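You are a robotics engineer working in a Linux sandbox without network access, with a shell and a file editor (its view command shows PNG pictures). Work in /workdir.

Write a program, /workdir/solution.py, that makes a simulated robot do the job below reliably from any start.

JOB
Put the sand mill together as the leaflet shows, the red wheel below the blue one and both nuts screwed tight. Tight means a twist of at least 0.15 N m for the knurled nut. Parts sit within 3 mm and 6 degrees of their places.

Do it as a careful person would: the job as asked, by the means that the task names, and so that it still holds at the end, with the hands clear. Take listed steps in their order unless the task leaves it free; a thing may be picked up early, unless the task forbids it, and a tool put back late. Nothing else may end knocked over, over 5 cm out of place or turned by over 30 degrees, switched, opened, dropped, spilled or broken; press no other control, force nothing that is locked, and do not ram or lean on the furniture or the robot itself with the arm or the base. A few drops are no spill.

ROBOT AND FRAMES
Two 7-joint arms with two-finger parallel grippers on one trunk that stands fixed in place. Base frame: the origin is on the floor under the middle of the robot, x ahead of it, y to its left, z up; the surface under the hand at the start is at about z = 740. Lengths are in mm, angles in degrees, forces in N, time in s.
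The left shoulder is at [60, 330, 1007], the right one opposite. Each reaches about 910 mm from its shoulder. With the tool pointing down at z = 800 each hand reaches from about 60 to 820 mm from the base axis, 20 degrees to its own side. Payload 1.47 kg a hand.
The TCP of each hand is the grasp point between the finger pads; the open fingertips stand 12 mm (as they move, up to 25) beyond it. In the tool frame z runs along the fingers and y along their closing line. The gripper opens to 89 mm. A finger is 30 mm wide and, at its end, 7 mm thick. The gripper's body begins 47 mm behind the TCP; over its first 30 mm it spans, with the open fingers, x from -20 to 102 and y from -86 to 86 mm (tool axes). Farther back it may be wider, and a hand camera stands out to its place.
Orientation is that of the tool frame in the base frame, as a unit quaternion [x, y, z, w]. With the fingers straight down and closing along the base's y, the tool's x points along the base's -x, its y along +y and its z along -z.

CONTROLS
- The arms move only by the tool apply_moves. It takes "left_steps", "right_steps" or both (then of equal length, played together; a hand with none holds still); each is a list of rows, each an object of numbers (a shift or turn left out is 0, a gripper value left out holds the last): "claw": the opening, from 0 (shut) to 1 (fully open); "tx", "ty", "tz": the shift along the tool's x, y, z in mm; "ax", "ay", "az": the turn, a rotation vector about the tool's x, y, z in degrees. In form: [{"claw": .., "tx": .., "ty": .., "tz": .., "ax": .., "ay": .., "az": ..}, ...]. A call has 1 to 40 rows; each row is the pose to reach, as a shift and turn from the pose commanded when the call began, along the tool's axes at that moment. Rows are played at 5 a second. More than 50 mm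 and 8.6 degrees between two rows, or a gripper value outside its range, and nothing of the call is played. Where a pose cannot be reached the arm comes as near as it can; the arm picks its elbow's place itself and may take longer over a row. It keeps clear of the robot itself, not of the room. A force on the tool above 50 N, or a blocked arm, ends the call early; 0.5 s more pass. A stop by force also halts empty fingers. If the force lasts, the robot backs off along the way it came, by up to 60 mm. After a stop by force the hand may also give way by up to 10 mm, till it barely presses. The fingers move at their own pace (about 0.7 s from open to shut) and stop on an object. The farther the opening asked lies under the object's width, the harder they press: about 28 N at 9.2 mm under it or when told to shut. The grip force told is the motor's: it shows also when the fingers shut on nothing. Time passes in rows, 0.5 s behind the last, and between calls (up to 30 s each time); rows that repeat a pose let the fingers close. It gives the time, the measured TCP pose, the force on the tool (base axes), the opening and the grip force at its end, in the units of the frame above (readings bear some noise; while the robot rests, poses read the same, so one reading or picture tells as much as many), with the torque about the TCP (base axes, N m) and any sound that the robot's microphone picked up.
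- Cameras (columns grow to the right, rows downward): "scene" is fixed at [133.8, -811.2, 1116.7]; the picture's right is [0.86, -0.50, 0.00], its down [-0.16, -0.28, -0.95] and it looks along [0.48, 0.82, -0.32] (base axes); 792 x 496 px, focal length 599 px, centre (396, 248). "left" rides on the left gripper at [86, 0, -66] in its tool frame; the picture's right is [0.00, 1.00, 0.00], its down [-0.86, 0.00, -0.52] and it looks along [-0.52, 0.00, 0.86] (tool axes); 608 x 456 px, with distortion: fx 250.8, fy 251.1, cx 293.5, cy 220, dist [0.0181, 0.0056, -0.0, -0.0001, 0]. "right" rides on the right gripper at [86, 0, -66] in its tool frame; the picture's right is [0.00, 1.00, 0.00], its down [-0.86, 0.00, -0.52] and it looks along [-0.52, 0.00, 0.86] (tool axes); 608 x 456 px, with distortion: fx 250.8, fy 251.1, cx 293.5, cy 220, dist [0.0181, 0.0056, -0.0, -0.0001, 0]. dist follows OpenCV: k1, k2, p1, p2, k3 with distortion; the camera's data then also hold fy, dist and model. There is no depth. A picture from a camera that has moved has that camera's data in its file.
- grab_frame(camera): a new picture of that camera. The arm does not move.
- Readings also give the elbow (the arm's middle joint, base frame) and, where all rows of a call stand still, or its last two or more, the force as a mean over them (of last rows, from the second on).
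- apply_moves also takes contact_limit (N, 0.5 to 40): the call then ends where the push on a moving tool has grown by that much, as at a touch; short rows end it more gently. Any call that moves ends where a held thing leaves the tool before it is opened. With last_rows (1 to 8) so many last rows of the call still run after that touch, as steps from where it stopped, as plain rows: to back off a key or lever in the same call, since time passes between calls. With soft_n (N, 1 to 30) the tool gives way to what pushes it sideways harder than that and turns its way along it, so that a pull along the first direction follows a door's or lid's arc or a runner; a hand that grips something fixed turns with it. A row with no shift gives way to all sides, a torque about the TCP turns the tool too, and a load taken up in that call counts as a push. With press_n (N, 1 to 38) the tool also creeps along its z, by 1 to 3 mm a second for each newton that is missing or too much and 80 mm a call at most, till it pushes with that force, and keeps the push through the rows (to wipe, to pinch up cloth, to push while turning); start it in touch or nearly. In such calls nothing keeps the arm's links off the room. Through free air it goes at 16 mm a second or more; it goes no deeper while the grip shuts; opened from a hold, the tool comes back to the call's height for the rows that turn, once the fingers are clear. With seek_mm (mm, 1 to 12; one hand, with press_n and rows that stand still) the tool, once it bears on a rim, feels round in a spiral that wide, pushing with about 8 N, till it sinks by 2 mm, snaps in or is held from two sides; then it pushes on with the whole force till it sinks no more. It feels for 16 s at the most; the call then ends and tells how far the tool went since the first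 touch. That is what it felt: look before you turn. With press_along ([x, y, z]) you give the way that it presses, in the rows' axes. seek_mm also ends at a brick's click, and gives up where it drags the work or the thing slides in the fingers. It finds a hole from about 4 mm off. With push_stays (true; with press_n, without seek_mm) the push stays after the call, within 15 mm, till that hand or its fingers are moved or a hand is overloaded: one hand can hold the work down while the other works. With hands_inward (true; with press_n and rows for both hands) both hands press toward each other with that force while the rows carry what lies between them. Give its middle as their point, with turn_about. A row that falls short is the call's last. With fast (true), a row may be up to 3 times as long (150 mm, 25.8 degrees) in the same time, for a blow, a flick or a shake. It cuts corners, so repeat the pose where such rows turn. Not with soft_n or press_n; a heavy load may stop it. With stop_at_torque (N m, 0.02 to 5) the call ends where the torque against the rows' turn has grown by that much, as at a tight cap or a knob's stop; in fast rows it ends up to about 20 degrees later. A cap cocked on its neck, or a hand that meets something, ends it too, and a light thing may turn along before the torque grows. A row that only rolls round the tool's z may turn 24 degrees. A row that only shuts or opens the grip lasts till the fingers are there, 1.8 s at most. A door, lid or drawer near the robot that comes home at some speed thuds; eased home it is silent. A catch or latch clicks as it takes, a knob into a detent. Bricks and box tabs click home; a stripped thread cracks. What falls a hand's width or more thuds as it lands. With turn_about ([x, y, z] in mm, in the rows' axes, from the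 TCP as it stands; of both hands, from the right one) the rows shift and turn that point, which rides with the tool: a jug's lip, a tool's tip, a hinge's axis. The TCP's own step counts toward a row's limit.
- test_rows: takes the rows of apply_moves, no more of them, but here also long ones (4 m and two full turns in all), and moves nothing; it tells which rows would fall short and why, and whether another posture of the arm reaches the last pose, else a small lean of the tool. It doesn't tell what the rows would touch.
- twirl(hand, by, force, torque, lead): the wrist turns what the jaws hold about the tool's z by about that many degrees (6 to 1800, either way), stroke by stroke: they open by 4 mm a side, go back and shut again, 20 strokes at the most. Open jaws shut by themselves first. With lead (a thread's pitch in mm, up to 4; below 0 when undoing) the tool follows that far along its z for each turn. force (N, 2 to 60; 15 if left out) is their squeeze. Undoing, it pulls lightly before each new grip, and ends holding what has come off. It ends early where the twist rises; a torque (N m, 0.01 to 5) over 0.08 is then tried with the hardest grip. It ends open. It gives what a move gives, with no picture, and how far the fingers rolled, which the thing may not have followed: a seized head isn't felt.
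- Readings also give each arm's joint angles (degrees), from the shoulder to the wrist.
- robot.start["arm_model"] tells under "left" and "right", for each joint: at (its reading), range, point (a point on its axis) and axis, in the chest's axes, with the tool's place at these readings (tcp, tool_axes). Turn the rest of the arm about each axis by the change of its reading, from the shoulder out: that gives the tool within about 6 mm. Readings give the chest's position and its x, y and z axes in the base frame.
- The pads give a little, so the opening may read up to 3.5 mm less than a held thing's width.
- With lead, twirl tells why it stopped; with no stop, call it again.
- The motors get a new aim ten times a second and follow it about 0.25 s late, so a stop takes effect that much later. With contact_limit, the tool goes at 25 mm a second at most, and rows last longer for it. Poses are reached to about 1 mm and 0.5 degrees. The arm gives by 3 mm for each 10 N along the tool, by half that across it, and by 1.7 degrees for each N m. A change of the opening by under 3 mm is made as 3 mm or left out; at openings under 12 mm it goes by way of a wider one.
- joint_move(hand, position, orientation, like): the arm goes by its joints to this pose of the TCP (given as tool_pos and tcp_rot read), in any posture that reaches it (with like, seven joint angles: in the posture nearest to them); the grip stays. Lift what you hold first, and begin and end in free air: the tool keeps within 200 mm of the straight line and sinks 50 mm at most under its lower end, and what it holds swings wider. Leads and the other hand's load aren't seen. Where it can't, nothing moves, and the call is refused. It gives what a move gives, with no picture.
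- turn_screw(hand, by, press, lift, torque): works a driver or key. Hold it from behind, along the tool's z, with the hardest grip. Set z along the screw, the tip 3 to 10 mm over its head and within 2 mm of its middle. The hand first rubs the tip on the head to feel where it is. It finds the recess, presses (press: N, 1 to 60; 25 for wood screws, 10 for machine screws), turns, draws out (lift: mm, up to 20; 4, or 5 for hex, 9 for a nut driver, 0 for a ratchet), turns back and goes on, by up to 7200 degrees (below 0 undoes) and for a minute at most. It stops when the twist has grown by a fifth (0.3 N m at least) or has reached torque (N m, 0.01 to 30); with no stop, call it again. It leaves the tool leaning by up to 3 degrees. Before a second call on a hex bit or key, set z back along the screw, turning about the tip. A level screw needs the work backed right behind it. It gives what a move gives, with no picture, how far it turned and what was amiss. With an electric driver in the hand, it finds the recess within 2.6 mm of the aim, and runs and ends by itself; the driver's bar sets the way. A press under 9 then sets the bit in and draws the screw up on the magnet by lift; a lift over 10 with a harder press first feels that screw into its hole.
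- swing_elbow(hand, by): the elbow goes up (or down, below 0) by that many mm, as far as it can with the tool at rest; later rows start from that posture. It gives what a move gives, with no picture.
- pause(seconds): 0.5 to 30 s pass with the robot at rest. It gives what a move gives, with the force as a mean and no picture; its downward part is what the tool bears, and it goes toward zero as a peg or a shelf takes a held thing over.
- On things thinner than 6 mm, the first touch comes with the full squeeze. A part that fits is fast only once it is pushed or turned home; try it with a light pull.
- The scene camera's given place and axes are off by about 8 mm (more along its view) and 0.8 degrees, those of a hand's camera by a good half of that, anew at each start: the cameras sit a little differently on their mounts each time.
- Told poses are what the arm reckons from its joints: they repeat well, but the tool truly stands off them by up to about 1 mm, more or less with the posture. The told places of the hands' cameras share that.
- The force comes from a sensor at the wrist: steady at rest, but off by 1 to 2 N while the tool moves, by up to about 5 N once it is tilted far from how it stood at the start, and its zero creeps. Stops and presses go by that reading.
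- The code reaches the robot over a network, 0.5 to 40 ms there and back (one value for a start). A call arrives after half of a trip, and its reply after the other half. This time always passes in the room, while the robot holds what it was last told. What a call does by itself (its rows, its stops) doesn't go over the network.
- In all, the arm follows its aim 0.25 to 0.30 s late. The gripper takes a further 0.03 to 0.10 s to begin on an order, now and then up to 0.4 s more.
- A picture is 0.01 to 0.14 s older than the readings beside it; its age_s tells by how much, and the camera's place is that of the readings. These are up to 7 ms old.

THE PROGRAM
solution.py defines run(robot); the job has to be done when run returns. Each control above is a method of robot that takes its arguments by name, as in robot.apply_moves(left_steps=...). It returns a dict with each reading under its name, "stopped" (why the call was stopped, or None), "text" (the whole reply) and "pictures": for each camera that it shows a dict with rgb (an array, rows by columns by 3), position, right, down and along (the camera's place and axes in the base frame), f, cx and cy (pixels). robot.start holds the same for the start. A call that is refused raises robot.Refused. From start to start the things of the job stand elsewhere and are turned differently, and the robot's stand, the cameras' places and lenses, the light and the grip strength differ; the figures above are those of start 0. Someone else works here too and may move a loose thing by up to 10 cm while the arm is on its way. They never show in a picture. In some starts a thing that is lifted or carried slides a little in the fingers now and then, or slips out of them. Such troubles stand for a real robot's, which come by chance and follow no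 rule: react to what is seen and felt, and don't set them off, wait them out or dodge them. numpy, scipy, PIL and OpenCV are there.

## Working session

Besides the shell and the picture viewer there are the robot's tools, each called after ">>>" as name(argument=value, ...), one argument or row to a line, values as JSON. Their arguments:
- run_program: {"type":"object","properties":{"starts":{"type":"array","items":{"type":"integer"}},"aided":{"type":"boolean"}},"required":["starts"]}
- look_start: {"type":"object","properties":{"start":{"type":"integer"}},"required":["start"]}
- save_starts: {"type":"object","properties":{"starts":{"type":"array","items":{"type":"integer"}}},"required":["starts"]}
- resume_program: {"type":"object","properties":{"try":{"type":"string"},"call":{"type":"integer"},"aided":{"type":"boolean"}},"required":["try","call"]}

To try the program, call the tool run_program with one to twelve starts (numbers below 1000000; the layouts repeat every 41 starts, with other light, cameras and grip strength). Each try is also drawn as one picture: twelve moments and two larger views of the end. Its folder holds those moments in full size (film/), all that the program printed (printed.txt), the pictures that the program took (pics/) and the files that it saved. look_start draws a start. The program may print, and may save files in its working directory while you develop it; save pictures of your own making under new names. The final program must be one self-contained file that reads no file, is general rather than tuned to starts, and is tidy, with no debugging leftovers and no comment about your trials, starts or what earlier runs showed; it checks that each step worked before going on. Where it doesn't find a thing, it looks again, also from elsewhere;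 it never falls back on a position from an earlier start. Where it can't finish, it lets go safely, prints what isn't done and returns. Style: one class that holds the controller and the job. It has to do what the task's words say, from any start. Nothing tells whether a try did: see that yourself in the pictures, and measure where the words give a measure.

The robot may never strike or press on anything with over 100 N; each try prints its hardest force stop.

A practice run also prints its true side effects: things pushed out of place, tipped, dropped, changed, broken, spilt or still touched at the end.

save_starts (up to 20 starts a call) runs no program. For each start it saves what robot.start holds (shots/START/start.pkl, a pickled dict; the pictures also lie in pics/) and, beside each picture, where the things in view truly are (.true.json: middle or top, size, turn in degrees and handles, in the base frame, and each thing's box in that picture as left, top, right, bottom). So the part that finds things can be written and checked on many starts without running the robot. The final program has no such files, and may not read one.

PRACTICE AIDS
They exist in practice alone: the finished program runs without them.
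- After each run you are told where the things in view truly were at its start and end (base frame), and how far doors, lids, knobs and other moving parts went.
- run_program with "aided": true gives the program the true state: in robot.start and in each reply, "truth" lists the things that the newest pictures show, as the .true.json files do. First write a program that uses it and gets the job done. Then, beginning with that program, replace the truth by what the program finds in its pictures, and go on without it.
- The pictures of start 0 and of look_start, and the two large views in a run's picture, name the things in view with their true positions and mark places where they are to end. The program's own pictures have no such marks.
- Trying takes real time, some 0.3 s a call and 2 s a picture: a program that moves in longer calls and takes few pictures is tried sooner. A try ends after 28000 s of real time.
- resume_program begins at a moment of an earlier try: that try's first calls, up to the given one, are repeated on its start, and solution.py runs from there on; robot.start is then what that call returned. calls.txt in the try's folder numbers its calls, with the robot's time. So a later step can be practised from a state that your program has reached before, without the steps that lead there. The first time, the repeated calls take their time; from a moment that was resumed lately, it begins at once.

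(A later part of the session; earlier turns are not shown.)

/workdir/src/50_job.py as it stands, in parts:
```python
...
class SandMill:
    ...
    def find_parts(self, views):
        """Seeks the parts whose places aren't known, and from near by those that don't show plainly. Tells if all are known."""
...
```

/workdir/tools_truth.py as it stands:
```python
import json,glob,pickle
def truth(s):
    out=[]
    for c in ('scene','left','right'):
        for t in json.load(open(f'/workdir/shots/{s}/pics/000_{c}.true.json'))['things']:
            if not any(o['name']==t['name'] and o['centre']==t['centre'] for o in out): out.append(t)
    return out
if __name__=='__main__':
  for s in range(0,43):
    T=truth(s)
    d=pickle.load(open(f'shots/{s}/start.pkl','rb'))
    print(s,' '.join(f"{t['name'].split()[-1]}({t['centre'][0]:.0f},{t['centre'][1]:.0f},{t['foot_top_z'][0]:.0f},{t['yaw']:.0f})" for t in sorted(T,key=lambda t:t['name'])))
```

```bash
cd /workdir; cat src/30_parts.py src/40_plans.py
```

```text
# ---------------------------------------------------------------- the kit

RACK_SLOTS = (rot_z(-90), pose((0, 70, 0)) @ rot_z(-90))

STEPS = {  # in the leaflet's order: each part's seat in the mill's frame, and the parts that bear it
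    "tub": (pose((0, -10.5, -5)), ()),
    "side 1": (pose((-41.5, -0.5, 0)), ()),
    "side 2": (pose((41.5, -0.5, 0)), ()),
    "red wheel": (pose((0, -30, 62)) @ rot_y(90), ("side 1", "side 2")),
    "blue wheel": (pose((0, 13, 122)) @ rot_y(90), ("side 1", "side 2")),
    "bridge": (pose((0, 17.5, 165)), ("side 1", "side 2")),
    "nut 1": (pose((-41.5, 36.5, 175)), ("bridge",)),
    "nut 2": (pose((41.5, 36.5, 175)), ("bridge",)),
    "funnel": (pose((0, 2.5, 161)), ("bridge",)),
    "sieve": (pose((0, 2.5, 214)), ("funnel",))}

SOUGHT = ("red wheel", "blue wheel", "tub", "bridge", "funnel", "sieve", "side 1", "side 2", "nut 1", "nut 2")  # the plainest first


def make_kind(colours, solids, rests=(EYE,), holds=(), twins=(EYE,), entry=0.0, period=360, ways=1, level=False, screwed=False):
    """A kind of part.

    It `rests` on the table in these ways, most often in the first; `holds` are grips on it; `twins` turn it into
    itself; it goes `entry` deep into its seat. Its outline repeats after `period`, and may be mistaken in so many
    `ways`. A `level` part always stands upright, and a `screwed` one is seated by turning the upright tool.
    """
    form = shape(*solids)
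    rests = [shifted(rest, -put(rest, form.centre) * (1, 1, 0) - UP * put(rest, form.edges[:, :3])[:, 2].min()) for rest in rests]
    holds = [variant(hold, depth=30 - put(inv(hold.tool), form.cloud)[:, 2].min()) for hold in holds]
    return Record(colours=colours, form=form, rests=rests, holds=holds, twins=np.array(twins), entry=entry,
                  period=period, ways=ways, level=level, screwed=screwed, round=solids[0].span is None)


def pinches(at, width, leans, flips=(0,), cost=0.0, spare=9.0):
    """Grips across the y axis of the frame `at`, leaning about it, in which the pads reach down to its origin.

    The open jaws stand wider than the part by `spare`.
    """
    holds = []
    for lean in leans:
        inset = np.clip(lean * 8 / 30, -8, 8)
        rise = 7 * np.cos(np.radians(lean)) + (15 - abs(inset)) * abs(np.sin(np.radians(lean)))
        tool = at @ pose((0, 0, rise)) @ rot_y(lean) @ pose((-inset, 0, fingertip(width) - 7)) @ DOWN
        holds += [Record(tool=tool @ rot_z(flip), width=width, open=width + spare, cost=cost) for flip in flips]
    return holds


def side_solids(at=EYE):
    def slot(y, top, bottom):
        return [(y + 7.5, top), (y + 3.5, top - 8), (y + 3.5, bottom), (y - 3.5, bottom), (y - 3.5, top - 8), (y - 7.5, top)]

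    def tenon(front, rear):
        return [(front, 0), (front, -13), (front + 2, -15), (rear - 2, -15), (rear, -13), (rear, 0)]

    outline = ([(-53.5, 0)] + tenon(-42, -26) + tenon(8, 44) + [(53.5, 0), (53.5, 165)] + slot(13.5, 165, 119)
               + [(-11.5, 165), (-11.5, 80)] + slot(-29.5, 80, 59) + [(-53.5, 80)])
    return [solid([outline], (-6, 6), at @ rot_z(90) @ rot_x(90), creases=(0, 1)),
            turned((0, 165), (3, 165), (3, 185), (2, 186), (0, 186), at=at @ pose((0, 37, 0)))]


def make_kit():
    """The kinds of parts by name, and under "rack" both sides as they stand in it."""
    def height(z):
        return pose((0, 0, z))

    def under(z):
        return height(z) @ rot_y(180)

    slots = [oblong(12.2, length, at=(x, y)) for x in (-41.5, 41.5) for y, length in ((25.5, 36.2), (-34.5, 16.2))]
    holes = [circle(3.4, (-41.5, 19), 16), circle(3.4, (41.5, 19), 16), circle(9.2, (0, -15))]
    half_wheel = [(0, 52), (3, 52), (3, 34.5), (4.4, 34.5), (8, 31), (8, 16), (27.8, 16), (27.8, 13.5), (26, 13.5)]
    painted, any_yaw, both = ("teal", "wood", "yellow", "orange"), spun(range(0, 360, 15)), (0, 180)
    slight, steep = (0, -10, 10, -20, 20, -32, 32), (-45, 45, -60, 60)
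    kit = {
        "base": make_kind(
            ("wood",), [solid([oblong(150, 155, 12.5), oblong(55.4, 55.4, at=(0, -10.5))] + slots, (-22, 0), creases=(1,)),
                        block((-52, -50, -22), (52, 50, -16)), block((-29, -40, -22), (29, 19, -5))],
            (EYE,), pinches(pose((0, 25.5, -9)) @ rot_z(90), 70.8, slight, both, spare=5.2), period=90, ways=4, level=True),
        "rack": make_kind(painted, side_solids(RACK_SLOTS[0]) + side_solids(RACK_SLOTS[1]), ways=3, level=True),
        "side": make_kind(
            painted, side_solids(), (rot_y(90), rot_y(-90), EYE),
            pinches(pose((0, 21, 124)), 65, slight, both)
            + [hold for face in (-1, 1) for hold in pinches(pose((-5 * face, 21, 135)) @ rot_y(90 * face), 65,
                                                            (-30 * face, -45 * face), both)], entry=15, ways=2),
        "tub": make_kind(
            ("green",), [solid([oblong(54, 54, 5.5), oblong(49, 49, 3)], (1.2, 29.4), creases=(1,), rounded=True),
                         solid([oblong(49.5, 49.5, 3)], (0, 2.5))],
            (EYE, rot_y(90), rot_y(180)), pinches(height(10), 54, slight + steep) + pinches(under(20), 54, steep),
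            spun(range(0, 360, 90)), entry=5),
        "bridge": make_kind(
            ("orange",), [solid([oblong(110, 58, 7.3)] + holes, (0, 10), creases=(0, 1))], (EYE,),
            pinches(height(-3), 58, slight, both) + pinches(height(1.8), 58, slight, both, 1.0), entry=21, ways=2),
        "nut": make_kind(
            ("black",), [turned((0, 0), (7.2, 0), (7.2, 3), (12.4, 3), (12.4, 13), (0, 13))], (EYE, rot_y(90), rot_y(180)),
            pinches(height(2), 25.5, slight + steep) + pinches(under(11), 25.5, steep), any_yaw, entry=11, screwed=True),
        "funnel": make_kind(
            ("yellow",), [turned((0, 0), (7.1, 0), (8.6, 2), (8.6, 14), (13.8, 14), (13.8, 18), (10.6, 18), (27.4, 48),
                                 (27.4, 62), (24.6, 62), (24.6, 49), (0, 14))],
            (EYE, rot_y(69), rot_y(180)), pinches(height(44), 55, slight + steep) + pinches(under(60), 55, steep),
            any_yaw, entry=14),
        "sieve": make_kind(
            ("purple",), [turned((0, 0), (22.8, 0), (24.4, 9), (29, 9), (29, 21), (26, 21), (21, 3), (0, 3))],
            (EYE, rot_y(68), rot_y(180)), pinches(height(10), 58, slight) + pinches(under(19), 58, steep), any_yaw, entry=9)}
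    rolls = spun(range(0, 360, 5))
    for colour, entry in (("red", 21), ("blue", 46)):
        kit[colour] = make_kind(
            (colour,), [turned(*half_wheel, *[(r, -z) for r, z in half_wheel[::-1]])], (rot_y(90), rot_y(55.4)),
            pinches(frame((10.5, 0, 0), [(0, 1, 0), (0, 0, 1), (1, 0, 0)]), 32, (0,))
            + [hold for lean in (30, 50, 70, 90) for hold in pinches(rot_y(lean) @ height(-12), 55.6, (0,), both, 4.0)], np.r_[rolls, rolls @ rot_x(180)],
            entry=entry, period=180, ways=3)
        edges = kit[colour].form.edges
        edges[np.abs(edges[:, 2]) < 13.4, 12] *= 0.25  # between the discs, the outline depends on how the paddles stand
    paint = np.array([(0, y, z) for y in (-46, -20, -4, 24, 47) for z in (32, 58, 85, 112, 142) if y > -10 or z < 60])
    kit["side"].form.core = paint
    kit["rack"].form.core = np.vstack([put(slot, paint) for slot in RACK_SLOTS])
    kit["rack"].rests = [pose((0, -35, 22))]
    return kit


def make_fixtures():
    """The rack, the wheels' cradle and the bridge's stand, in the frame of the rack."""
    return [shape(block((-74, -38, -22), (85, 110, -16)), block((-62, -22, -22), (58, 92, -0.5))),
            shape(block((-260, -16, -22), (-100, 104, -16)), block((-250, 0, -22), (-110, 8, 23)), block((-250, 82, -22), (-110, 90, 23))),
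            shape(block((-112, -570, -22), (-32, -345, -16)), block((-94, -557, -22), (-50, -513, 0)),
                  block((-107, -440, -22), (-37, -430, -4.5)), block((-107, -370, -22), (-37, -360, -4.5)))]


# ---------------------------------------------------------------- plans

LIFT = 25.0  # how far a part is lifted, beyond its entry, before it is carried


def standoff(hold, seated):
    """The step from a hold back to where the fingers are clear of the part: before it is taken, or once it is seated."""
    return pose((0, 0, -max(hold.depth, 35 if seated else 55)))


def spiral(radius):
    """Level shifts that wind outward to this radius and come back to the middle."""
    shares = np.linspace(0, 1, 36) ** 0.7
    return np.r_[radius * shares[:, None] * np.c_[np.cos(19 * shares), np.sin(19 * shares), 0 * shares], np.zeros((3, 3))]


def effort(arm, kind, T, holds, others, seated):
    """For each hold on a part at pose T: how hard it is for the arm (infinite if it can't be), and the part's easiest twin."""
    twins = T @ kind.twins
    tools = twins[:, None] @ np.array([hold.tool for hold in holds])
    clear = tools @ np.array([standoff(hold, seated) for hold in holds])
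    tilt = angle_between(tools[..., :3, 2], -UP)
    cost = np.where(tilt < (4 if seated and kind.screwed else 72), (tilt / 35) ** 2 + [hold.cost for hold in holds], np.inf)
    for width, wide in {(hold.width, hold.open) for hold in holds}:
        for poses, opening, obstacles in ((tools, width, others), (tools, wide, others + [(kind.form, T)]),
                                          (clear, wide, others),
                                          (shifted(tools, (kind.entry + LIFT) * UP), width, others)):
            live = np.isfinite(cost) & [hold.width == width for hold in holds]
            if live.any():
                q, strain = inverse(arm, poses[live])
                gaps = room(arm, q, gripper(opening), obstacles)
                cramp = 0.3 * norm(np.maximum(1 - gaps / 6, 0)) + 0.2 * np.maximum(1 - gaps[:, PADS:].min(1) / 25, 0)
                cost[live] += np.where(gaps.min(1) > 0.7, strain / 2 + cramp, np.inf)
    return cost.min(0), twins[cost.argmin(0)]


def plan(arms, kind, start, seat, stops, others, held, whim):
    """The first leg of the easiest way for a part from pose `start` to its seat, if need be by way of stops on the table.

    With no seat, any stop is the goal. `whim` lets chance choose among ways that are nearly as easy.
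    Returns the whole way's effort, the hand and the hold, the part's poses (as twins) at the leg's two ends and
    whether the leg ends in the seat; None if there is no way.
    """
    holds = kind.holds + ([held.hold] if held else [])
    poses = [start] + stops + ([] if seat is None else [seat])
    tables = [[effort(arms[hand], kind, T, holds, others, T is seat) for hand in HANDS] for T in poses]
    cost = np.array([[table[0] for table in row] for row in tables]) + whim * np.random.random((len(poses), 2, len(holds)))
    if held:
        cost[:, :, -1] += np.where(np.arange(2) == HANDS.index(held.hand), 0, np.inf)
        cost[0, :, :-1], cost[0, HANDS.index(held.hand), -1] = np.inf, 0
    legs = (cost[:, None] + cost).reshape(len(poses), len(poses), -1) + 4
    if held:
        legs[1:, 1:, len(holds) - 1::len(holds)] = np.inf
    goals = range(1, len(poses)) if seat is None else [len(poses) - 1]
    total, before, _ = dijkstra(legs.min(2), indices=goals, return_predecessors=True, min_only=True)
    if np.isinf(total[0]):
        return None
    end = before[0]
    side, k = divmod(legs[0, end].argmin(), len(holds))
    return Record(effort=total[0], hand=HANDS[side], hold=holds[k], start=tables[0][side][1][k], end=tables[end][side][1][k],
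                  seated=poses[end] is seat)


def table_grid(ground):
    """Points on the table, of which only the part within the outline `ground` is known."""
    grid = np.array([(x, y, TABLE) for x in np.arange(300, 800, 10.0) for y in np.arange(-400, 400, 10.0)])
    return grid, np.array([cv2.pointPolygonTest(ground, tuple(point[:2]), True) for point in grid])


def table_stops(kind, rests, ground, others):
    """Poses in which a part could be set down, on a few free places that both hands reach."""
    grid, inside = table_grid(ground)
    gaps = np.minimum(clearance(grid + 4 * UP, others, 110.0), clearance(grid + 45 * UP, others, 110.0))
    worth = np.where((inside > 0) & (gaps > kind.form.radius + 12), gaps - 0.15 * norm((grid - (470, 0, TABLE)) * (1, 1.5, 0)), -np.inf)
    stops = []
    for _ in range(3):
        if np.isfinite(worth.max()):
            place = grid[worth.argmax()]
            worth[norm(grid - place) < 90] = -np.inf
            for rest in rests:
                yaws = (0,) if kind.round and abs(rest[2, 2]) > 0.99 else range(0, 360, 40) if kind.period == 360 else range(0, 180, 30)
                stops += [shifted(turn @ rest, place) for turn in spun(yaws)]
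    return stops


def strain_at(arms, kit, bases):
    """How strained the arms would be over the highest seats that allow no lean, for each of these poses of the base."""
    def strain(hand, name):
        kind = kit[name.split()[0]]
        seats = shifted(bases @ STEPS[name][0], (kind.entry + LIFT + 10) * UP)
        return np.min([inverse(arms[hand], seats @ kind.holds[0].tool @ turn)[1] for turn in spun((0, 180))], 0)

    return np.max([strain("left", name) for name in ("side 1", "side 2")]
                  + [np.minimum(*(strain(hand, name) for hand in HANDS)) for name in ("nut 1", "nut 2")], 0)


def lane(base, B, shift):
    """Points round the foot of the base all along a shift."""
    foot = put(B, np.c_[thinned(base.form.edges[:, :2], 12), np.full(len(thinned(base.form.edges[:, :2], 12)), -19)])
    return (foot + np.linspace(0, shift, int(norm(shift) / 25) + 2)[:, None]).reshape(-1, 3)


def workplace(arms, kit, B, ground, fixtures, loose):
    """The shortest shift of the base that brings all seats within reach and has fewest loose parts in its way, or None."""
    grid, inside = table_grid(ground)
    shifts = (grid - B[:3, 3]) * (1, 1, 0)
    shifts = shifts[(norm(shifts) < 200) & (inside > 20)]
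    strain = strain_at(arms, kit, shifted(np.tile(B, (len(shifts), 1, 1)), shifts))
    cost = norm(shifts) + 60 * strain
    shift, least = None, np.inf
    for k in np.argsort(cost):
        if cost[k] >= least:
            break
        points = lane(kit["base"], B, shifts[k])
        start = min(clearance(lane(kit["base"], B, 0 * shifts[k]), fixtures).min() - 1, 8)
        if clearance(points, fixtures).min() > start:
            total = cost[k] + 40 * sum(clearance(points, [thing]).min() < 6 for thing in loose)
            if total < least:
                shift, least = shifts[k], total
    return shift


def route(arm, start, q_start, goal, balls, obstacles, margin, scattered, refused):
    """Poses that lead clear of everything to the goal: the shortest way by the joints over poses in free air, or None.

    So many `scattered` poses are tried round each end, too. The way doesn't begin toward a pose that was `refused`.
    """
    nodes = [start, goal]
    for end in (start, goal):
        inward = unit((arm.points[0] - end[:3, 3]) * (1, 1, 0))
        nodes += [shifted(end, up * UP + back * inward) for up in (40, 90, 150, 220, 300) for back in (0, 70, 170)]
        nodes += [backed(end, by) for by in (60, 130)]
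        nodes += [nudged(end, x, pose(end[:3, 3])) for x in np.random.normal((0, 0, 50, 0, 0, 0), (70, 70, 50, 10, 10, 15), (scattered, 6))]
    nodes += [pose((x, arm.side * y, 1150), (0, 0, yaw)) @ DOWN for x, y in ((350, 430), (400, 100)) for yaw in (-90, 90, 180)]
    nodes = np.array(nodes)
    q, strain = inverse(arm, nodes)
    if np.isinf(strain[1]):
        return None
    q[0], strain[0] = q_start, 0
    usable = np.isfinite(strain) & ((room(arm, q, balls, obstacles).min(1) > 2) | (np.arange(len(q)) < 2))
    nodes, q = nodes[usable], q[usable]

    def free(q):
        """The tool's places, and its clearance from the things and its height over the table."""
        T = forward(arm, q)[0]
        return T[:, :3, 3], np.c_[room(arm, q, balls, obstacles).min(1), (placed(balls, T)[..., 2] - balls[:, 3]).min(1) - TABLE]

    ends, spare = free(q[:2])
    lengths = np.abs(q[:, None] - q) @ (1, 1, 1, 1, 0.6, 0.6, 0.3) + 6
    for T in refused:
        near = norm((nodes - T)[:, :3, 3]) <= norm((start - T)[:3, 3]) / 2
        lengths[0, near] = lengths[near, 0] = np.inf
    clear = set()
    while True:
        total, before = dijkstra(lengths, indices=1, return_predecessors=True)
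        if np.isinf(total[0]):
            return None
        path = [0]
        while path[-1] != 1:
            path.append(before[path[-1]])
        for a, b in (leg for leg in zip(path, path[1:]) if leg not in clear):
            places, gaps = free(sweep(arm, q[a], q[b]))
            need = np.minimum((spare - 2 + 0.3 * norm(places[:, None] - ends)[..., None]).min(1), (margin, 75))
            if (norm(places - np.linspace(places[0], places[-1], len(places))).max() > 150
                    or places[:, 2].min() < places[[0, -1], 2].min() - 35 or (gaps < need).any()):
                lengths[a, b] = lengths[b, a] = np.inf
                break
            clear.add((a, b))
        else:
            return list(nodes[path[1:]])
```

```bash
cd /workdir; cat src/10_geom.py src/15_arm.py
```

```text
"""Puts the sand mill together as its leaflet shows.

Lengths are in mm and angles in degrees. A pose is a 4 x 4 matrix. The mill's own frame has its origin
in the middle of the base's top, x along the axles, y from the low end of the sides to the tall one.
"""
from functools import lru_cache, partial
from itertools import combinations
from types import SimpleNamespace as Record

import cv2
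import numpy as np
from scipy.linalg import block_diag
from scipy.ndimage import gaussian_filter, gaussian_filter1d, maximum_filter
from scipy.sparse.csgraph import dijkstra
from scipy.spatial.transform import Rotation

HANDS = ("left", "right")
TABLE = 740.0
EYE = np.eye(4)
UP = np.array([0.0, 0.0, 1.0])
LEVEL = 1 - UP


def variant(record, **changes):
    return Record(**{**vars(record), **changes})


def best(pairs):
    """Of pairs of a thing and its worth, the worthiest."""
    return max(pairs, key=lambda pair: pair[1])


# ---------------------------------------------------------------- poses

def pose(place=(0, 0, 0), turn=(0, 0, 0)):
    """The pose with this origin, turned by this rotation vector."""
    T = np.eye(4)
    T[:3, :3] = Rotation.from_rotvec(np.array(turn, float), degrees=True).as_matrix()
    T[:3, 3] = place
    return T


def frame(place, axes):
    """The pose with this origin and these three axes."""
    return pose(place, Rotation.from_matrix(np.transpose(axes)).as_rotvec(degrees=True))


def rot_x(angle):
    return pose(turn=(angle, 0, 0))


def rot_y(angle):
    return pose(turn=(0, angle, 0))


def rot_z(angle):
    return pose(turn=(0, 0, angle))


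def spun(angles):
    return np.array([rot_z(angle) for angle in angles])


def inv(T):
    return np.linalg.inv(T)


def put(T, points):
    return np.asarray(points, float) @ T[:3, :3].T + T[:3, 3]


def shifted(T, by):
    """T moved by a vector of the outer frame."""
    T = T.copy()
    T[..., :3, 3] += by
    return T


def raised(T, by):
    return shifted(T, by * UP)


def turn_of(T):
    return Rotation.from_matrix(T[..., :3, :3]).as_rotvec(degrees=True)


def yaw_of(T):
    return np.degrees(np.arctan2(T[1, 0], T[0, 0]))


def norm(v):
    return np.linalg.norm(v, axis=-1)


def unit(v):
    return v / np.maximum(norm(v), 1e-9)[..., None]


def angle_between(a, b):
    return np.degrees(np.arccos(np.clip(np.sum(unit(a) * unit(b), -1), -1, 1)))


def apart(A, B):
    """The distance or the angle between two poses, whichever is the greater number."""
    return max(norm((A - B)[:3, 3]), norm(turn_of(inv(A) @ B)))


def nudged(T, x, pivot):
    """T shifted by x[:3] along the axes of the frame `pivot` and turned by x[3:] about them."""
    return pivot @ pose(x[:3], x[3:]) @ inv(pivot) @ T


def backed(T, by):
    """A tool's pose drawn back along its fingers."""
    return T @ pose((0, 0, -by))


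# ---------------------------------------------------------------- shapes

GRAIN = 0.25
FIELD_RIM = 25.0


def oblong(width, length, corner=0.0, at=(0, 0)):
    """Outline of a rectangle with round corners."""
    arc = np.radians(np.linspace(0, 90, 7) if corner else [0.0])
    points = [np.c_[sx * (width / 2 - corner) + corner * np.cos(arc + k * np.pi / 2),
                    sy * (length / 2 - corner) + corner * np.sin(arc + k * np.pi / 2)]
              for k, (sx, sy) in enumerate(((1, 1), (-1, 1), (-1, -1), (1, -1)))]
    return np.vstack(points) + at


def circle(radius, at=(0, 0), count=24):
    angles = np.arange(count) * 2 * np.pi / count
    return radius * np.c_[np.cos(angles), np.sin(angles)] + at


def edge_samples(a, b, left, right, crease):
    """Points along the edges a-b: place, direction, normals of the two faces, length, whether it is a drawn crease."""
    length = norm(b - a)
    count = np.maximum(1, np.round(length / 2.5)).astype(int) * (length > 1e-6)
    k = np.repeat(np.arange(len(a)), count)
    share = (np.arange(len(k)) - np.repeat(np.cumsum(count) - count, count) + 0.5) / count[k]
    left, right = np.broadcast_to(left, a.shape), np.broadcast_to(right, a.shape)
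    return np.c_[a[k] + (b - a)[k] * share[:, None], unit(b - a)[k], left[k], right[k],
                 length[k] / count[k], np.full(len(k), crease)]


def solid(loops, span=None, at=EYE, creases=(), rounded=False):
    """A prism of the loops (outline, then holes) over the heights `span`; with no span, the loop turned about z.

    `creases` names the prism's ends (0, 1) whose edges show in a picture wherever they are in sight;
    those of a `rounded` outline don't.
    """
    edges = []
    loops = [np.array(loop, float) for loop in loops]
    for index, loop in enumerate(loops):
        if (cv2.contourArea(loop.astype(np.float32), True) > 0) != (index == 0):
            loop = loop[::-1]
        ahead = np.roll(loop, -1, 0)
        out = unit((ahead - loop)[:, ::-1] * [1, -1])
        if span:
            lift = lambda flat, z: np.c_[flat, np.full(len(flat), z)]
            for end, z in enumerate(span):
                sharp = end in creases and (index > 0 or not rounded)
                edges.append(edge_samples(lift(loop, z), lift(ahead, z), lift(out, 0), UP * (2 * end - 1), sharp))
            edges.append(edge_samples(lift(loop, span[0]), lift(loop, span[1]), lift(out, 0), lift(np.roll(out, 1, 0), 0), False))
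        else:
            step = 2 * np.pi / (48 if loop[:, 0].max() > 10 else 20)
            spin = lambda flat, a: np.c_[flat[:, 0] * np.cos(a), flat[:, 0] * np.sin(a), flat[:, 1]]
            off_axis = (loop[:, 0] + ahead[:, 0]) > 0
            for a in np.arange(0, 2 * np.pi - 1e-6, step):
                edges.append(edge_samples(spin(loop, a), spin(loop, a + step), spin(out, a + step / 2),
                                          spin(np.roll(out, 1, 0), a + step / 2), False))
                edges.append(edge_samples(spin(loop[off_axis], a), spin(ahead[off_axis], a), spin(out[off_axis], a - step / 2),
                                          spin(out[off_axis], a + step / 2), False))
    edges = np.vstack(edges)
    edges[:, :3] = put(at, edges[:, :3])
    edges[:, 3:12] = (edges[:, 3:12].reshape(-1, 3) @ at[:3, :3].T).reshape(-1, 9)
    if not span:
        loops.append(loops[0] * [-1, 1])
    corner = np.vstack(loops).min(0) - FIELD_RIM
    grain = max(GRAIN, np.ptp(np.vstack(loops), axis=0).max() / 800)
    inside = np.zeros(((np.vstack(loops).max(0) + FIELD_RIM - corner) / grain).astype(int)[::-1], np.uint8)
    for index, loop in enumerate(loops):
        cv2.fillPoly(inside, [np.round((loop - corner) / grain * 16).astype(np.int32)], int(index == 0 or not span), shift=4)
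    field = grain * (cv2.distanceTransform(1 - inside, cv2.DIST_L2, 5) - cv2.distanceTransform(inside, cv2.DIST_L2, 5) + inside)
    return Record(edges=edges, back=inv(at), span=span, field=field, corner=corner, grain=grain)


def turned(*profile, at=EYE):
    """The solid that a line of points (radius, height), from the axis back to it, sweeps about z."""
    return solid([profile], at=at)


def block(low, high, at=EYE):
    (x0, y0, z0), (x1, y1, z1) = low, high
    return solid([[(x0, y0), (x1, y0), (x1, y1), (x0, y1)]], (z0, z1), at)


def thinned(points, spacing):
    return points[np.unique(np.round(points / spacing), axis=0, return_index=True)[1]]


def shape(*solids):
    edges = np.vstack([s.edges for s in solids])
    centre = (edges[:, :3].min(0) + edges[:, :3].max(0)) / 2
    radius = norm(edges[:, :3] - centre).max()
    core = np.vstack([0.8 * s.edges[:, :3] + 0.2 * s.edges[:, :3].mean(0) for s in solids])
    return Record(solids=solids, edges=edges, centre=centre, radius=radius,
                  cloud=thinned(edges[:, :3], 6), core=thinned(core, radius / 4))


def distance(form, points):
    """Signed distance from points of its own frame to a shape."""
    nearest = np.full(points.shape[:-1], np.inf)
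    for s in form.solids:
        p = put(s.back, points)
        flat = p[..., :2] if s.span else np.stack([np.hypot(p[..., 0], p[..., 1]), p[..., 2]], -1)
        cell = (flat - s.corner) / s.grain
        kept = np.clip(cell, 0, np.array(s.field.shape[::-1]) - 1)
        index = (kept + 0.5).astype(int)
        d = s.field[index[..., 1], index[..., 0]] + np.abs(cell - kept).max(-1) * s.grain
        if s.span:
            h = np.maximum(s.span[0] - p[..., 2], p[..., 2] - s.span[1])
            d = np.where((d > 0) & (h > 0), np.hypot(d, h), np.maximum(d, h))
        nearest = np.minimum(nearest, d)
    return nearest


def clearance(points, things, limit=20.0):
    """Distance of each point from the nearest of the things, pairs of shape and pose, up to `limit`."""
    nearest = np.full(len(points), limit)
    for form, T in things:
        near = norm(points - put(T, form.centre)) < form.radius + limit
        if near.any():
            nearest[near] = np.minimum(nearest[near], distance(form, put(inv(T), points[near])))
    return nearest


def blocked(eye, points, things, beyond=0.0, step=1.2):
    """Whether the sight line to each point, carried on by `beyond`, runs through one of the things."""
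    hit = np.zeros(len(points), bool)
    way, far = unit(points - eye), norm(points - eye) + beyond
    for form, T in things:
        centre = put(T, form.centre) - eye
        middle = way @ centre
        half = np.sqrt(np.maximum(form.radius ** 2 - centre @ centre + middle ** 2, 0))
        depth, end = np.maximum(middle - half, 25), np.minimum(middle + half, far)
        back = inv(T)
        live = np.flatnonzero((depth < end) & ~hit)
        while len(live):
            d = distance(form, put(back, eye + way[live] * depth[live, None]))
            hit[live[d < -0.1]] = True
            depth[live] += np.maximum(d, step)
            live = live[(d >= -0.1) & (depth[live] < end[live])]
    return hit


# ---------------------------------------------------------------- the arms

FULLY_OPEN = 88.8
PADS = 30  # so many of the gripper's balls are its pads
DOWN = rot_y(180)
MOUNT = pose((86.4, 0, -66.2)) @ rot_y(-31.14) @ rot_z(90)  # a hand's camera in its tool frame


def make_arm(start, hand):
    model = start["arm_model"][hand]
    chest = frame(start["chest position"], start["chest axes"])
    points, axes = put(chest, model["point"]), unit(np.array(model["axis"]) @ chest[:3, :3].T)
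    twists = np.zeros((7, 4, 4))
    twists[:, :3, :3] = np.cross(np.eye(3), axes[:, None])
    twists[:, :3, 3] = np.cross(points, axes)
    arm = Record(at=np.array(model["at"]), limits=np.array(model["range"]).T, points=points, axes=axes, twists=twists,
                 tool=chest @ frame(model["tcp"], model["tool_axes"]), side=np.sign(points[0, 1]))
    joints = forward(arm, np.outer(np.arange(180.0), np.arange(7) == 3))[1]
    arm.span = norm(joints[:, 4] - points[0]).max()
    return arm


def forward(arm, q):
    """For rows of joint angles: the tool's poses, and a point and the direction of each joint's axis."""
    angles = np.radians(q - arm.at)[..., None, None]
    T, points, axes = np.broadcast_to(EYE, (len(q), 4, 4)), [], []
    for k, twist in enumerate(arm.twists):
        axes.append(T[:, :3, :3] @ arm.axes[k])
        points.append(T[:, :3, :3] @ arm.points[k] + T[:, :3, 3])
        T = T @ (EYE + np.sin(angles[:, k]) * twist + (1 - np.cos(angles[:, k])) * (twist @ twist))
    return T @ arm.tool, np.stack(points, 1), np.stack(axes, 1)


def posture(arm, goals, swivel):
    """Joint angles for tool poses, with the third joint at `swivel`, and how strained each is (infinite if out of reach)."""
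    place, way = goals[:, :3, 3], goals[:, :3, 2]
    out = place - 220 * way - arm.points[0]
    q = np.tile([0.0, 20, 0, 100, 0, 70, 0], (len(goals), 1))
    q[:, 0] = np.degrees(np.arctan2(out[:, 1], out[:, 0])) * arm.axes[0, 2]
    q[:, 2] = swivel
    free = [0, 1, 3, 4, 5]
    live = np.flatnonzero(norm(out) < arm.span + 110)
    for _ in range(30):
        T, points, axes = forward(arm, q[live])
        miss = np.c_[(place[live] - T[:, :3, 3]) / 300, way[live] - T[:, :3, 2]]
        slopes = np.concatenate([np.cross(axes, T[:, None, :3, 3] - points) / 300, np.cross(axes, T[:, None, :3, 2])], 2)[:, free]
        step = np.linalg.solve(slopes @ slopes.transpose(0, 2, 1) + 1e-3 * np.eye(5), slopes @ miss[..., None])[..., 0]
        size = np.abs(step).max(1, initial=1e-9)
        q[live[:, None], free] += np.degrees(step) * np.minimum(1, 0.4 / size)[:, None]
        q[live] = np.clip(q[live], arm.limits[0] + 4, arm.limits[1] - 4)
        live = live[size > 3e-4]
    T, points, axes = forward(arm, q)
    q[:, 6] = np.degrees(np.arctan2(np.sum(np.cross(T[:, :3, 0], goals[:, :3, 0]) * axes[:, 6], 1),
                                    np.sum(T[:, :3, 0] * goals[:, :3, 0], 1)))
    slack = arm.span - norm(points[:, 4] - arm.points[0])
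    reached = (norm(place - T[:, :3, 3]) + 300 * norm(way - T[:, :3, 2]) < 1) & (slack > 8) & (np.abs(q[:, 6]) < 171)
    strain = sum(np.maximum(excess, 0) ** 2 for excess in (
        1 - slack / 45, (np.abs(q[:, 6]) - 145) / 25, (np.abs(q[:, 4]) - 60) / 60, (25 - q[:, 5]) / 15, (35 - q[:, 3]) / 20))
    return q, np.where(reached & (q[:, 5] > 8), strain, np.inf)


def inverse(arm, goals):
    """The arm's postures for tool poses: with the elbow upright, or swung aside where that spares the wrist its stop."""
    q, strain = posture(arm, goals, 0)
    tight = np.flatnonzero(np.abs(q[:, 6]) > 162)
    for swivel in (-45, 45) if len(tight) else ():
        other, load = posture(arm, goals[tight], swivel)
        better = load + 0.3 < strain[tight]
        q[tight[better]], strain[tight[better]] = other[better], load[better] + 0.3
    return q, strain


def fingertip(opening):
    """How far beyond the TCP the fingertips stand."""
    return np.sqrt(55 ** 2 - (opening / 2 - 8.9) ** 2) - 30


def beads(xs, line, radius, spacing):
    """Balls (x, y, z, radius) along a line of points (y, z), once for each x."""
    line = np.array(line, float)
    points = np.vstack([np.linspace(a, b, int(np.ceil(norm(b - a) / spacing)) + 1) for a, b in zip(line, line[1:])])
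    return np.array([(x, y, z, radius) for x in xs for y, z in points])


@lru_cache
def gripper(opening):
    """Balls that cover the gripper with its camera and wrist, in the tool frame; the pads come first."""
    y, tip = opening / 2, fingertip(opening)
    knuckle = np.array([y + 26, tip - 61])
    link = knuckle - (35, -91)
    bulge = knuckle - 0.17 * link + 0.28 * link[::-1] * (1, -1)
    finger = [beads(np.linspace(-11.5, 11.5, 5), [(y + 3.5, tip - 3.5), (y + 3.5, tip - 14)], 3.5, 5.5),
              beads(np.linspace(-9.5, 9.5, 4), [(y + 6, tip - 20), (y + 6, tip - 33)], 6, 7),
              beads((-8, 0, 8), [(y + 10, tip - 45), (20, -76)], 8, 11),
              beads((-6, 6), [(y + 10, tip - 45), knuckle, bulge, (35, -91)], 10, 12)]
    both = [np.vstack([balls, balls * (1, -1, 1, 1)]) for balls in finger]
    body = [beads((-9, 5, 19), [(-36, -60), (36, -60)], 14, 15), beads((-6, 12), [(-30, -80), (30, -80)], 22, 20),
            beads((0,), [(-18, -105), (18, -105), (18, -135), (-18, -135)], 36, 20), beads((-38,), [(0, -96), (0, -110)], 21, 14),
            beads((0,), [(0, -160), (0, -260)], 46, 25), [(93, 0, -77, 22), (72, 0, -97, 14), (52, 0, -112, 14)]]
    return np.vstack(both + body)


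@lru_cache
def fingers():
    """The ends of the open fingers as a hand's camera sees them, in the tool frame."""
    profile = np.array([(44.4, -29), (44.4, 10.5), (46, 10.85), (52.1, 10.85), (52.1, -6), (53.2, -6), (53.2, -29)])
    form = shape(*(solid([profile * (side, 1)], (-14, 15), rot_z(90) @ rot_x(90)) for side in (-1, 1)))
    form.edges = form.edges[form.edges[:, 2] > -21]
    return Record(colours=("black",), form=form)


def placed(balls, poses):
    """The middles of balls of a frame, at each of that frame's poses."""
    return balls[:, :3] @ poses[:, :3, :3].transpose(0, 2, 1) + poses[:, None, :3, 3]


def line(a, b, reach=30.0, swing=7.0):
    """Poses from a (left out) to b, evenly and no farther apart than that."""
    turn = turn_of(inv(a) @ b)
    count = int(max(norm(b[:3, 3] - a[:3, 3]) / reach, norm(turn) / swing)) + 1
    shares = np.arange(1, count + 1) / count
    return np.array([shifted(a @ pose(turn=share * turn), share * (b - a)[:3, 3]) for share in shares])


def sweep(arm, a, b):
    """Joint angles on the even way from a to b, at which the tool stands some 15 mm apart."""
    corners = placed(np.array([(0, 0, 180), (100, 0, -70)]), forward(arm, np.linspace(a, b, 9))[0])
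    return np.linspace(a, b, int(8 * norm(np.diff(corners, axis=0)).max() / 15) + 2)


def room(arm, q, balls, obstacles):
    """For rows of joint angles, how far each ball of the tool and of the forearm stays from the obstacles and the table."""
    T, joints, _ = forward(arm, q)
    forearm = joints[:, 4, None] + np.linspace(0, 0.6, 5)[:, None] * (joints[:, 3, None] - joints[:, 4, None])
    middles = np.concatenate([placed(balls, T), forearm], 1)
    gaps = clearance(middles.reshape(-1, 3), obstacles, 80.0).reshape(middles.shape[:2])
    return np.minimum(gaps, middles[..., 2] - TABLE) - np.r_[balls[:, 3], np.full(5, 55)]
```

```bash
cd /workdir; cat dev/t_scene.py; cat dev/lib.py; cat dev/t_all.py; cat dev/ev.py; cat dev/lg.sh; cat dev/sl.sh; cat dev/ov.py; cat dev/edit.py; ls dev
```

```text
from lib import *
from tools_truth import truth
kit=make_kit()
def mill_of(d):
    m=SandMill.__new__(SandMill); m.kit=kit; m.fix={h:np.zeros(6) for h in HANDS}; m.poses={}; m.seated=[]; m.held=None; m.setbacks=0
    m.arms={h:make_arm(d['start'],h) for h in HANDS}; return m
if __name__=='__main__':
  for r in sys.argv[1:]:
    r=os.path.basename(r); s=int(r.split('start')[1]); d=load(r); V=[d['view'](i,np.zeros(6)) for i in range(10)]; m=mill_of(d); t0=time.time(); TR=truth(s%41)
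    ok=m.find_scene(V)
    if not ok: print(r,'NO SCENE'); continue
    b=[t for t in TR if 'base' in t['name']][0]; B=m.poses['base']; sh=refine(kit['base'],B,showing(kit['base'],B,V,[]),[],FLAT,FINE)[1]
    out=f"{r} base {norm(B[:2,3]-b['centre'][:2]):.1f} {(yaw_of(B)-b['yaw']+180)%360-180:.1f} sh{sh:.2f}"
    m.find_parts(V,(0,18))
    for n in STEPS:
        if n not in m.poses: out+=f' | {n} LOST'; continue
        c=middle_of(m.kind(n),m.poses[n]); e=min(norm(c-t['centre']) for t in TR if n.split()[-1 if 'wheel' in n else 0] in t['name'])
        if e>4: out+=f' | {n} off {e:.0f}'
    if 'nut 2' in m.poses and norm((m.poses['nut 1']-m.poses['nut 2'])[:3,3])<20: out+=' SAME NUT'
    print(out,f'{time.time()-t0:.0f}s',flush=True)
import sys,pickle,glob,time,json,os
sys.path.insert(0,'/workdir/dev'); sys.path.insert(0,'/workdir')
for _f in sorted(glob.glob('/workdir/src/*.py')): exec(compile(open(_f).read(),_f,'exec'))
np.set_printoptions(precision=2,suppress=True,linewidth=200)
def draw(view,items,sc=3,crop=None,size=None,others=()):
    es=[contour(f,T,view,others) for f,T in items]
    if crop is None:
        P=np.vstack([e.pixels for e in es]+[project(view,put(items[0][1],items[0][0].centre))[None]]); c=(P.min(0)+P.max(0))/2; h=max(np.ptp(P,axis=0).max()/2+10,20)
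        crop=(c[0]-h,c[1]-h,c[0]+h,c[1]+h)
    if size: sc=size/(crop[2]-crop[0])
    M=np.array([[sc,0,-crop[0]*sc],[0,sc,-crop[1]*sc]])
    im=cv2.warpAffine(np.clip(view.rgb,0,255).astype(np.uint8),M,(int(round((crop[2]-crop[0])*sc)),int(round((crop[3]-crop[1])*sc))),flags=cv2.INTER_CUBIC)
    for e in es:
        for p,o in zip(e.pixels,e.outline): cv2.circle(im,tuple(np.round((p-crop[:2])*sc*8).astype(int)),9,(255,0,255) if o else (0,255,255),-1,cv2.LINE_AA,3)
    return im
def tile(ims,out,cols=3):
    w=max(i.shape[1] for i in ims);h=max(i.shape[0] for i in ims); o=np.zeros((h*((len(ims)+cols-1)//cols),w*cols,3),np.uint8)
    for k,m in enumerate(ims): o[(k//cols)*h:(k//cols)*h+m.shape[0],(k%cols)*w:(k%cols)*w+m.shape[1]]=m
    cv2.imwrite(out,o[...,::-1])

def load(run):
    d=pickle.load(open(f'/workdir/runs/{run}/dev.pkl','rb')); V=[]
    files=sorted(f for f in glob.glob(f'/workdir/runs/{run}/pics/*.png') if not os.path.basename(f).startswith('000'))
    bycall={int(os.path.basename(f).split('_')[0]):f for f in files}
    d['files']=[bycall.get(p['call']) for p in d['pics']] if all(p['call'] in bycall for p in d['pics']) else files[-len(d['pics']):]
    def view(i,fix=None):
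        p=d['pics'][i]; v=make_view(dict(p['meta'],rgb=cv2.imread(d['files'][i])[...,::-1]),p['hand'],p['tool'][:3,3],p['opening'],p['fix'] if fix is None else fix); v.n=i; return v
    d['view']=view
    return d

VERB=os.environ.get('V')
def log(*a):
    if VERB: print(*a)
def p6(T): return np.r_[T[:3,3],turn_of(T)]
from t_drag import *
names=sys.argv[2].split(',') if len(sys.argv)>2 else None
for s in eval(sys.argv[1]):
    P,fx,arms,ground=world(s); B=P['base']; out=[]; t0=time.time()
    if strain_at(arms,kit,B[None])[0]>=1:
        sh=workplace(arms,kit,B,ground,fx,[(kit[n.split()[0]].form,T) for n,T in P.items() if n!='base']); B=P['base']=shifted(B,sh); out.append(f'drag{int(norm(sh))}')
    for n in STEPS:
        k=kit[n.split()[0]]; O=fx+[(kit[m.split()[0]].form,T) for m,T in P.items() if m!=n]; seat=B@STEPS[n][0]
        if not names or n in names:
            leg=plan(arms,k,P[n],seat,[],O,None,0); tag=''
            for rests in (k.rests[:1],k.rests):
                if leg is None or leg.effort>16: leg=plan(arms,k,P[n],seat,table_stops(k,rests,ground,O),O,None,0); tag+='*'
            if leg is None: out.append(n+' NONE')
            elif tag or leg.effort>9 or names: out.append(f"{n}{tag} {leg.hand[0]} {leg.effort:.0f} t{angle_between((leg.end@leg.hold.tool)[:3,2],-UP):.0f}")
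        P[n]=seat
    print(s,' | '.join(out),f'{time.time()-t0:.0f}s',flush=True)
"""ev.py runprefix : slides, slips, sounds"""
import sys,glob,re
for d in sorted(glob.glob(f'/workdir/runs/{sys.argv[1]}_*'),key=lambda p:int(p.split('start')[-1])):
    out=[];name='';call=''
    for l in open(d+'/log.txt'):
        m=re.match(r'plan (\S+ ?\S*?) (left|right)',l)
        if m: name=m[1]
        m=re.match(r'\s*(#\d+) ([\d.]+)s',l)
        if m:
            call=m[1]; f=re.search(r' w([\d.]+)/([\d.]+)',l)
            if f and 1.5<float(f[2])<17 : out.append(f'{call} {name} weak {f[1]}/{f[2]}')
        if l.startswith('  grip'):
            v=[float(x) for x in re.findall(r'-?\d+\.?\d*',l)]
            if max(map(abs,v[:6]))>1.5 or v[6]<0.7: out.append(f'{call} {name} grip {[round(x,1) for x in v]}')
        if 'heard' in l: out.append(f"{call} {name} {re.search(r'heard[^]]*',l)[0]}")
        if 'left the' in l or 'slipped' in l: out.append(f'{call} {name} {l.strip()[-90:]}')
    print(d.split('/')[-1],len(out)); [print('   ',o) for o in out[:int(sys.argv[2]) if len(sys.argv)>2 else 7]]
#!/bin/bash
# lg.sh run : compact log
grep -v "guess\|joint_move\|TEXT \[\"stopped in row\|^  File\|^    [~^a-z]" /workdir/runs/$1/log.txt | sed -e 's/ cpu[0-9]*//; s/ q\[[^]]*\]//; s/apply_moves //; s/ view-aim.*//; s/stopped in row \([0-9]*\) ([a-z]* hand): /STOP\1 /; s/the force on the tool changed by as much as was asked; the commanded pose now lies on the row.s line, as far along as the tool got/touch/; s/  */ /g' | cut -c1-${2:-200}
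#!/bin/bash
# sl.sh run 'from-regex' nth lines : short log from the nth match on
/workdir/dev/lg.sh $1 400 | sed -e "s/, 'press_along': [^]]*\]//; s/ miss\[.*//; s/ M\[[^]]*\]//; s/{'contact_limit': \([0-9]*\)}/CL\1/; s/ look \([lr]\)[a-z]* v[0-9]*/ look \1/" | awk -v n=${3:-1} "/$2/{c++} c>=n" | grep -v "${X:-bearer\| lag}" | head -${4:-50} | cut -c1-${W:-130}
"""ov.py run call[:focus[:half]] ... : overlays (state after the look) on the pictures taken at these calls"""
from lib import *
kit=make_kit(); d=load(sys.argv[1]); ims=[]; size=int(os.environ.get('S',480))
for a in sys.argv[2:]:
    a=a.split(':'); call=int(a[0]); i=[p['call'] for p in d['pics']].index(call); v=d['view'](i)
    s=d['snap'].get(call+1,d['snap'][call]); P=dict(s['poses']); h=d['snap'][call]['held'] and (s['held'] or d['snap'][call]['held'])
    if h and h.hand==v.hand: P[h.name]=v.tool@inv(h.hold.tool)
    items={n:(kit[n.split()[0]].form,T) for n,T in P.items()}
    focus=a[1].replace('_',' ') if len(a)>1 and a[1] else None
    if focus:
        c=project(v,put(items[focus][1],items[focus][0].centre)); r=float(a[2]) if len(a)>2 else 1.15*items[focus][0].radius*250/norm(put(items[focus][1],items[focus][0].centre)-v.pose[:3,3])
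        crop=np.r_[c-r,c+r]
    else: crop=np.array([0,0,608,456.])
    sc=size/(crop[2]-crop[0]); M=np.array([[sc,0,-crop[0]*sc],[0,sc,-crop[1]*sc]])
    im=cv2.warpAffine(np.clip(v.rgb*(170/np.percentile(v.rgb,80)),0,255).astype(np.uint8),M,(size,int(round((crop[3]-crop[1])*sc))),flags=cv2.INTER_CUBIC)
    if not os.environ.get('RAW'):
      for n,(f,T) in items.items():
        e=contour(f,T,v,[it for m,it in items.items() if m!=n])
        for p,o in zip(e.pixels,e.outline): cv2.circle(im,tuple(np.round((p-crop[:2])*sc*8).astype(int)),7,(255,0,255) if o else (0,255,255),-1,cv2.LINE_AA,3)
    ims.append(im)
tile(ims,'/workdir/v/a.png',min(len(ims),int(os.environ.get('C',2))))
def sub(path, *pairs):
    path='/workdir/src/'+path; s=open(path).read()
    for a,b in zip(pairs[::2],pairs[1::2]):
        assert s.count(a)==1,(s.count(a),a)
        s=s.replace(a,b)
    open(path,'w').write(s)
ba1.pkl
ba1.py
base0.py
cal0.pkl
cal1.pkl
cal2.pkl
cal22.pkl
cal24.pkl
cal25.pkl
cal3.pkl
cal34.pkl
cal35.pkl
cal36.pkl
cal8.pkl
cal9.pkl
cam0.py
crop.py
devrun.py
dims1.py
dims2.py
dims3.py
dims4.py
edit.py
ev.py
kin0.py
lagstat.py
lg.sh
lib.py
mont.py
ov.py
raw.py
sl.sh
t.py
t_all.py
t_arm.py
t_det.py
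t_det2.py
t_drag.py
t_fing.py
t_insp.py
t_ov.py
t_plan.py
t_ref.py
t_ref2.py
t_route.py
t_scene.py
t_shade.py
t_sieve.py
top.py
two.sh
x1.py
x2.py
x3.py
x4.py
x5.py
```

```bash
cd /workdir; python - <<'E'
s=open('dev/t_scene.py').read()
s=s.replace("m.find_parts(V,(0,18))","studied=[]; m.study=lambda h,p,a: (studied.append(np.round(p)),[])[1]; m.find_parts(V); out+=f' studied{len(studied)//2}'")
open('dev/t_scene.py','w').write(s)
E
cd dev; (python t_scene.py ../runs/023_start{0,14,24,29,39} ../runs/021_start{1,2,22} > /tmp/a.txt 2>&1 &); python t_scene.py ../runs/023_start{40,5,6,7,8} ../runs/021_start{27,36,9} ; sleep 20; cat /tmp/a.txt
```

```text
023_start40 base 1.2 0.5 sh0.93 studied0 16s
023_start5 base 1.4 0.2 sh0.90 studied0 16s
023_start6 base 0.7 0.1 sh0.94 studied0 21s
023_start7 base 1.2 0.1 sh0.87 studied0 24s
023_start8 base 0.4 0.5 sh0.96 studied1 30s
021_start27 base 1.0 0.2 sh0.89 studied0 18s
021_start36 base 0.6 0.3 sh0.84 studied0 | nut 2 off 4 16s
021_start9 base 0.6 0.5 sh0.95 studied0 16s
023_start0 base 0.8 -0.4 sh0.92 studied0 17s
023_start14 base 0.5 0.1 sh0.95 studied0 18s
023_start24 base 1.4 0.4 sh0.99 studied0 21s
023_start29 base 1.0 0.6 sh0.87 studied0 22s
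023_start39 base 0.2 0.4 sh0.89 studied0 18s
021_start1 base 0.9 0.4 sh0.97 studied0 18s
021_start2 base 1.9 0.3 sh0.90 studied0 17s
021_start22 base 0.7 0.2 sh0.94 studied0 16s
```

```bash
cd /workdir; grep -n "SETBACK\|review\|found\|look" runs/023_start6/log.txt | sed -n 1,200p | awk '/SETBACK/{c++} c>=1' | cut -c1-140 | head -50
```

```text
277:SETBACK the red wheel has slipped out of the fingers
280:  #117 look left v33 view-aim [0.2 0.3 0. ] [ 0.08  0.11 -0.  ]
282:  #119 look left v34 view-aim [0.8 0.4 0.2] [-0.    0.43 -0.28]
284:  #121 look left v35 view-aim [-0.2  0.  -0.1] [-0.23  0.03 -0.23]
286:  #123 look left v36 view-aim [ 0.2 -0.4  0.3] [-0.1  -0.01 -0.06]
288:  #125 look left v37 view-aim [-0.1  0.1  0.1] [-0.13 -0.03  0.16]
291:  #128 look right v38 view-aim [-0.4  0.  -0.2] [-0.18  0.19  0.08]
293:  #130 look right v39 view-aim [-0.2  0.4 -0.7] [-0.29  0.24  0.15]
295:  #132 look right v40 view-aim [-0.3 -0.1 -0.1] [-0.04  0.15  0.1 ]
297:  #134 look right v41 view-aim [-0.2 -0.1  0. ] [ 0.04 -0.04 -0.07]
299:  #136 look right v42 view-aim [0.8 0.3 0.6] [-0.16 -0.04  0.01]
301:review tub 2 0.79 0.79
302:review side 1 4 0.87 0.86
303:review side 2 4 0.92 0.43
304:review blue wheel 4 0.84 0.84
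305:review bridge 4 0.91 0.91
306:review nut 1 4 0.99 0.99
307:review nut 2 4 1.0 1.0
308:review funnel 4 0.95 0.95
309:review sieve 4 0.99 0.95
322:found red wheel [552.15 108.09 784.98 -33.99  35.92  82.26] 0.43
323:SETBACK no hand can bring the red wheel to its seat
327:  #140 look left v43 view-aim [ 0.2 -0.2  0.2] [-0.25  0.18 -0.11]
329:  #142 look left v44 view-aim [-0.1  0.1 -0.4] [-0.09 -0.08 -0.25]
331:  #144 look left v45 view-aim [0.1 0.4 0.6] [0.03 0.31 0.11]
333:  #146 look left v46 view-aim [ 0.  -0.5 -0.2] [-0.12 -0.13  0.05]
335:  #148 look left v47 view-aim [-0.6 -0.1 -0.1] [-0.08  0.    0.  ]
338:  #151 look right v48 view-aim [0.8 0.9 0.4] [-0.01  0.09  0.12]
340:  #153 look right v49 view-aim [ 0.9  0.6 -0.2] [-0.02  0.1   0.1 ]
342:  #155 look right v50 view-aim [0.8 0.9 0.6] [-0.09 -0.05 -0.03]
344:  #157 look right v51 view-aim [0.6 0.2 0. ] [ 0.02  0.06 -0.26]
346:  #159 look right v52 view-aim [0.3 0.5 0.1] [-0.03 -0.33  0.11]
348:review tub 2 0.78 0.78
349:review side 1 4 0.87 0.87
350:review side 2 4 0.94 0.46
351:review red wheel 4 0.49 0.49
352:review blue wheel 4 0.83 0.83
353:review bridge 4 0.91 0.91
354:review nut 1 4 1.0 1.0
355:review nut 2 4 1.0 1.0
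356:review funnel 4 0.93 0.93
357:review sieve 4 0.97 0.94
370:found red wheel [553.03 107.59 786.17 -79.02  58.63  82.87] 0.45
371:SETBACK no hand can bring the red wheel to its seat
375:  #163 look left v53 view-aim [ 0.3  0.3 -0.2] [-0.19  0.18  0.03]
377:  #165 look left v54 view-aim [ 0.5 -0.1 -0.1] [-0.12  0.06 -0.28]
379:  #167 look left v55 view-aim [-0.2  0.9  0.3] [-0.15  0.24 -0.09]
381:  #169 look left v56 view-aim [-0.2 -0.4  0.5] [-0.17 -0.02 -0.17]
383:  #171 look left v57 view-aim [-0.7 -0.2 -0.1] [-0.19 -0.04  0.02]
386:  #174 look right v58 view-aim [-0.5 -0.3 -0.2] [-0.11  0.15  0.04]
```

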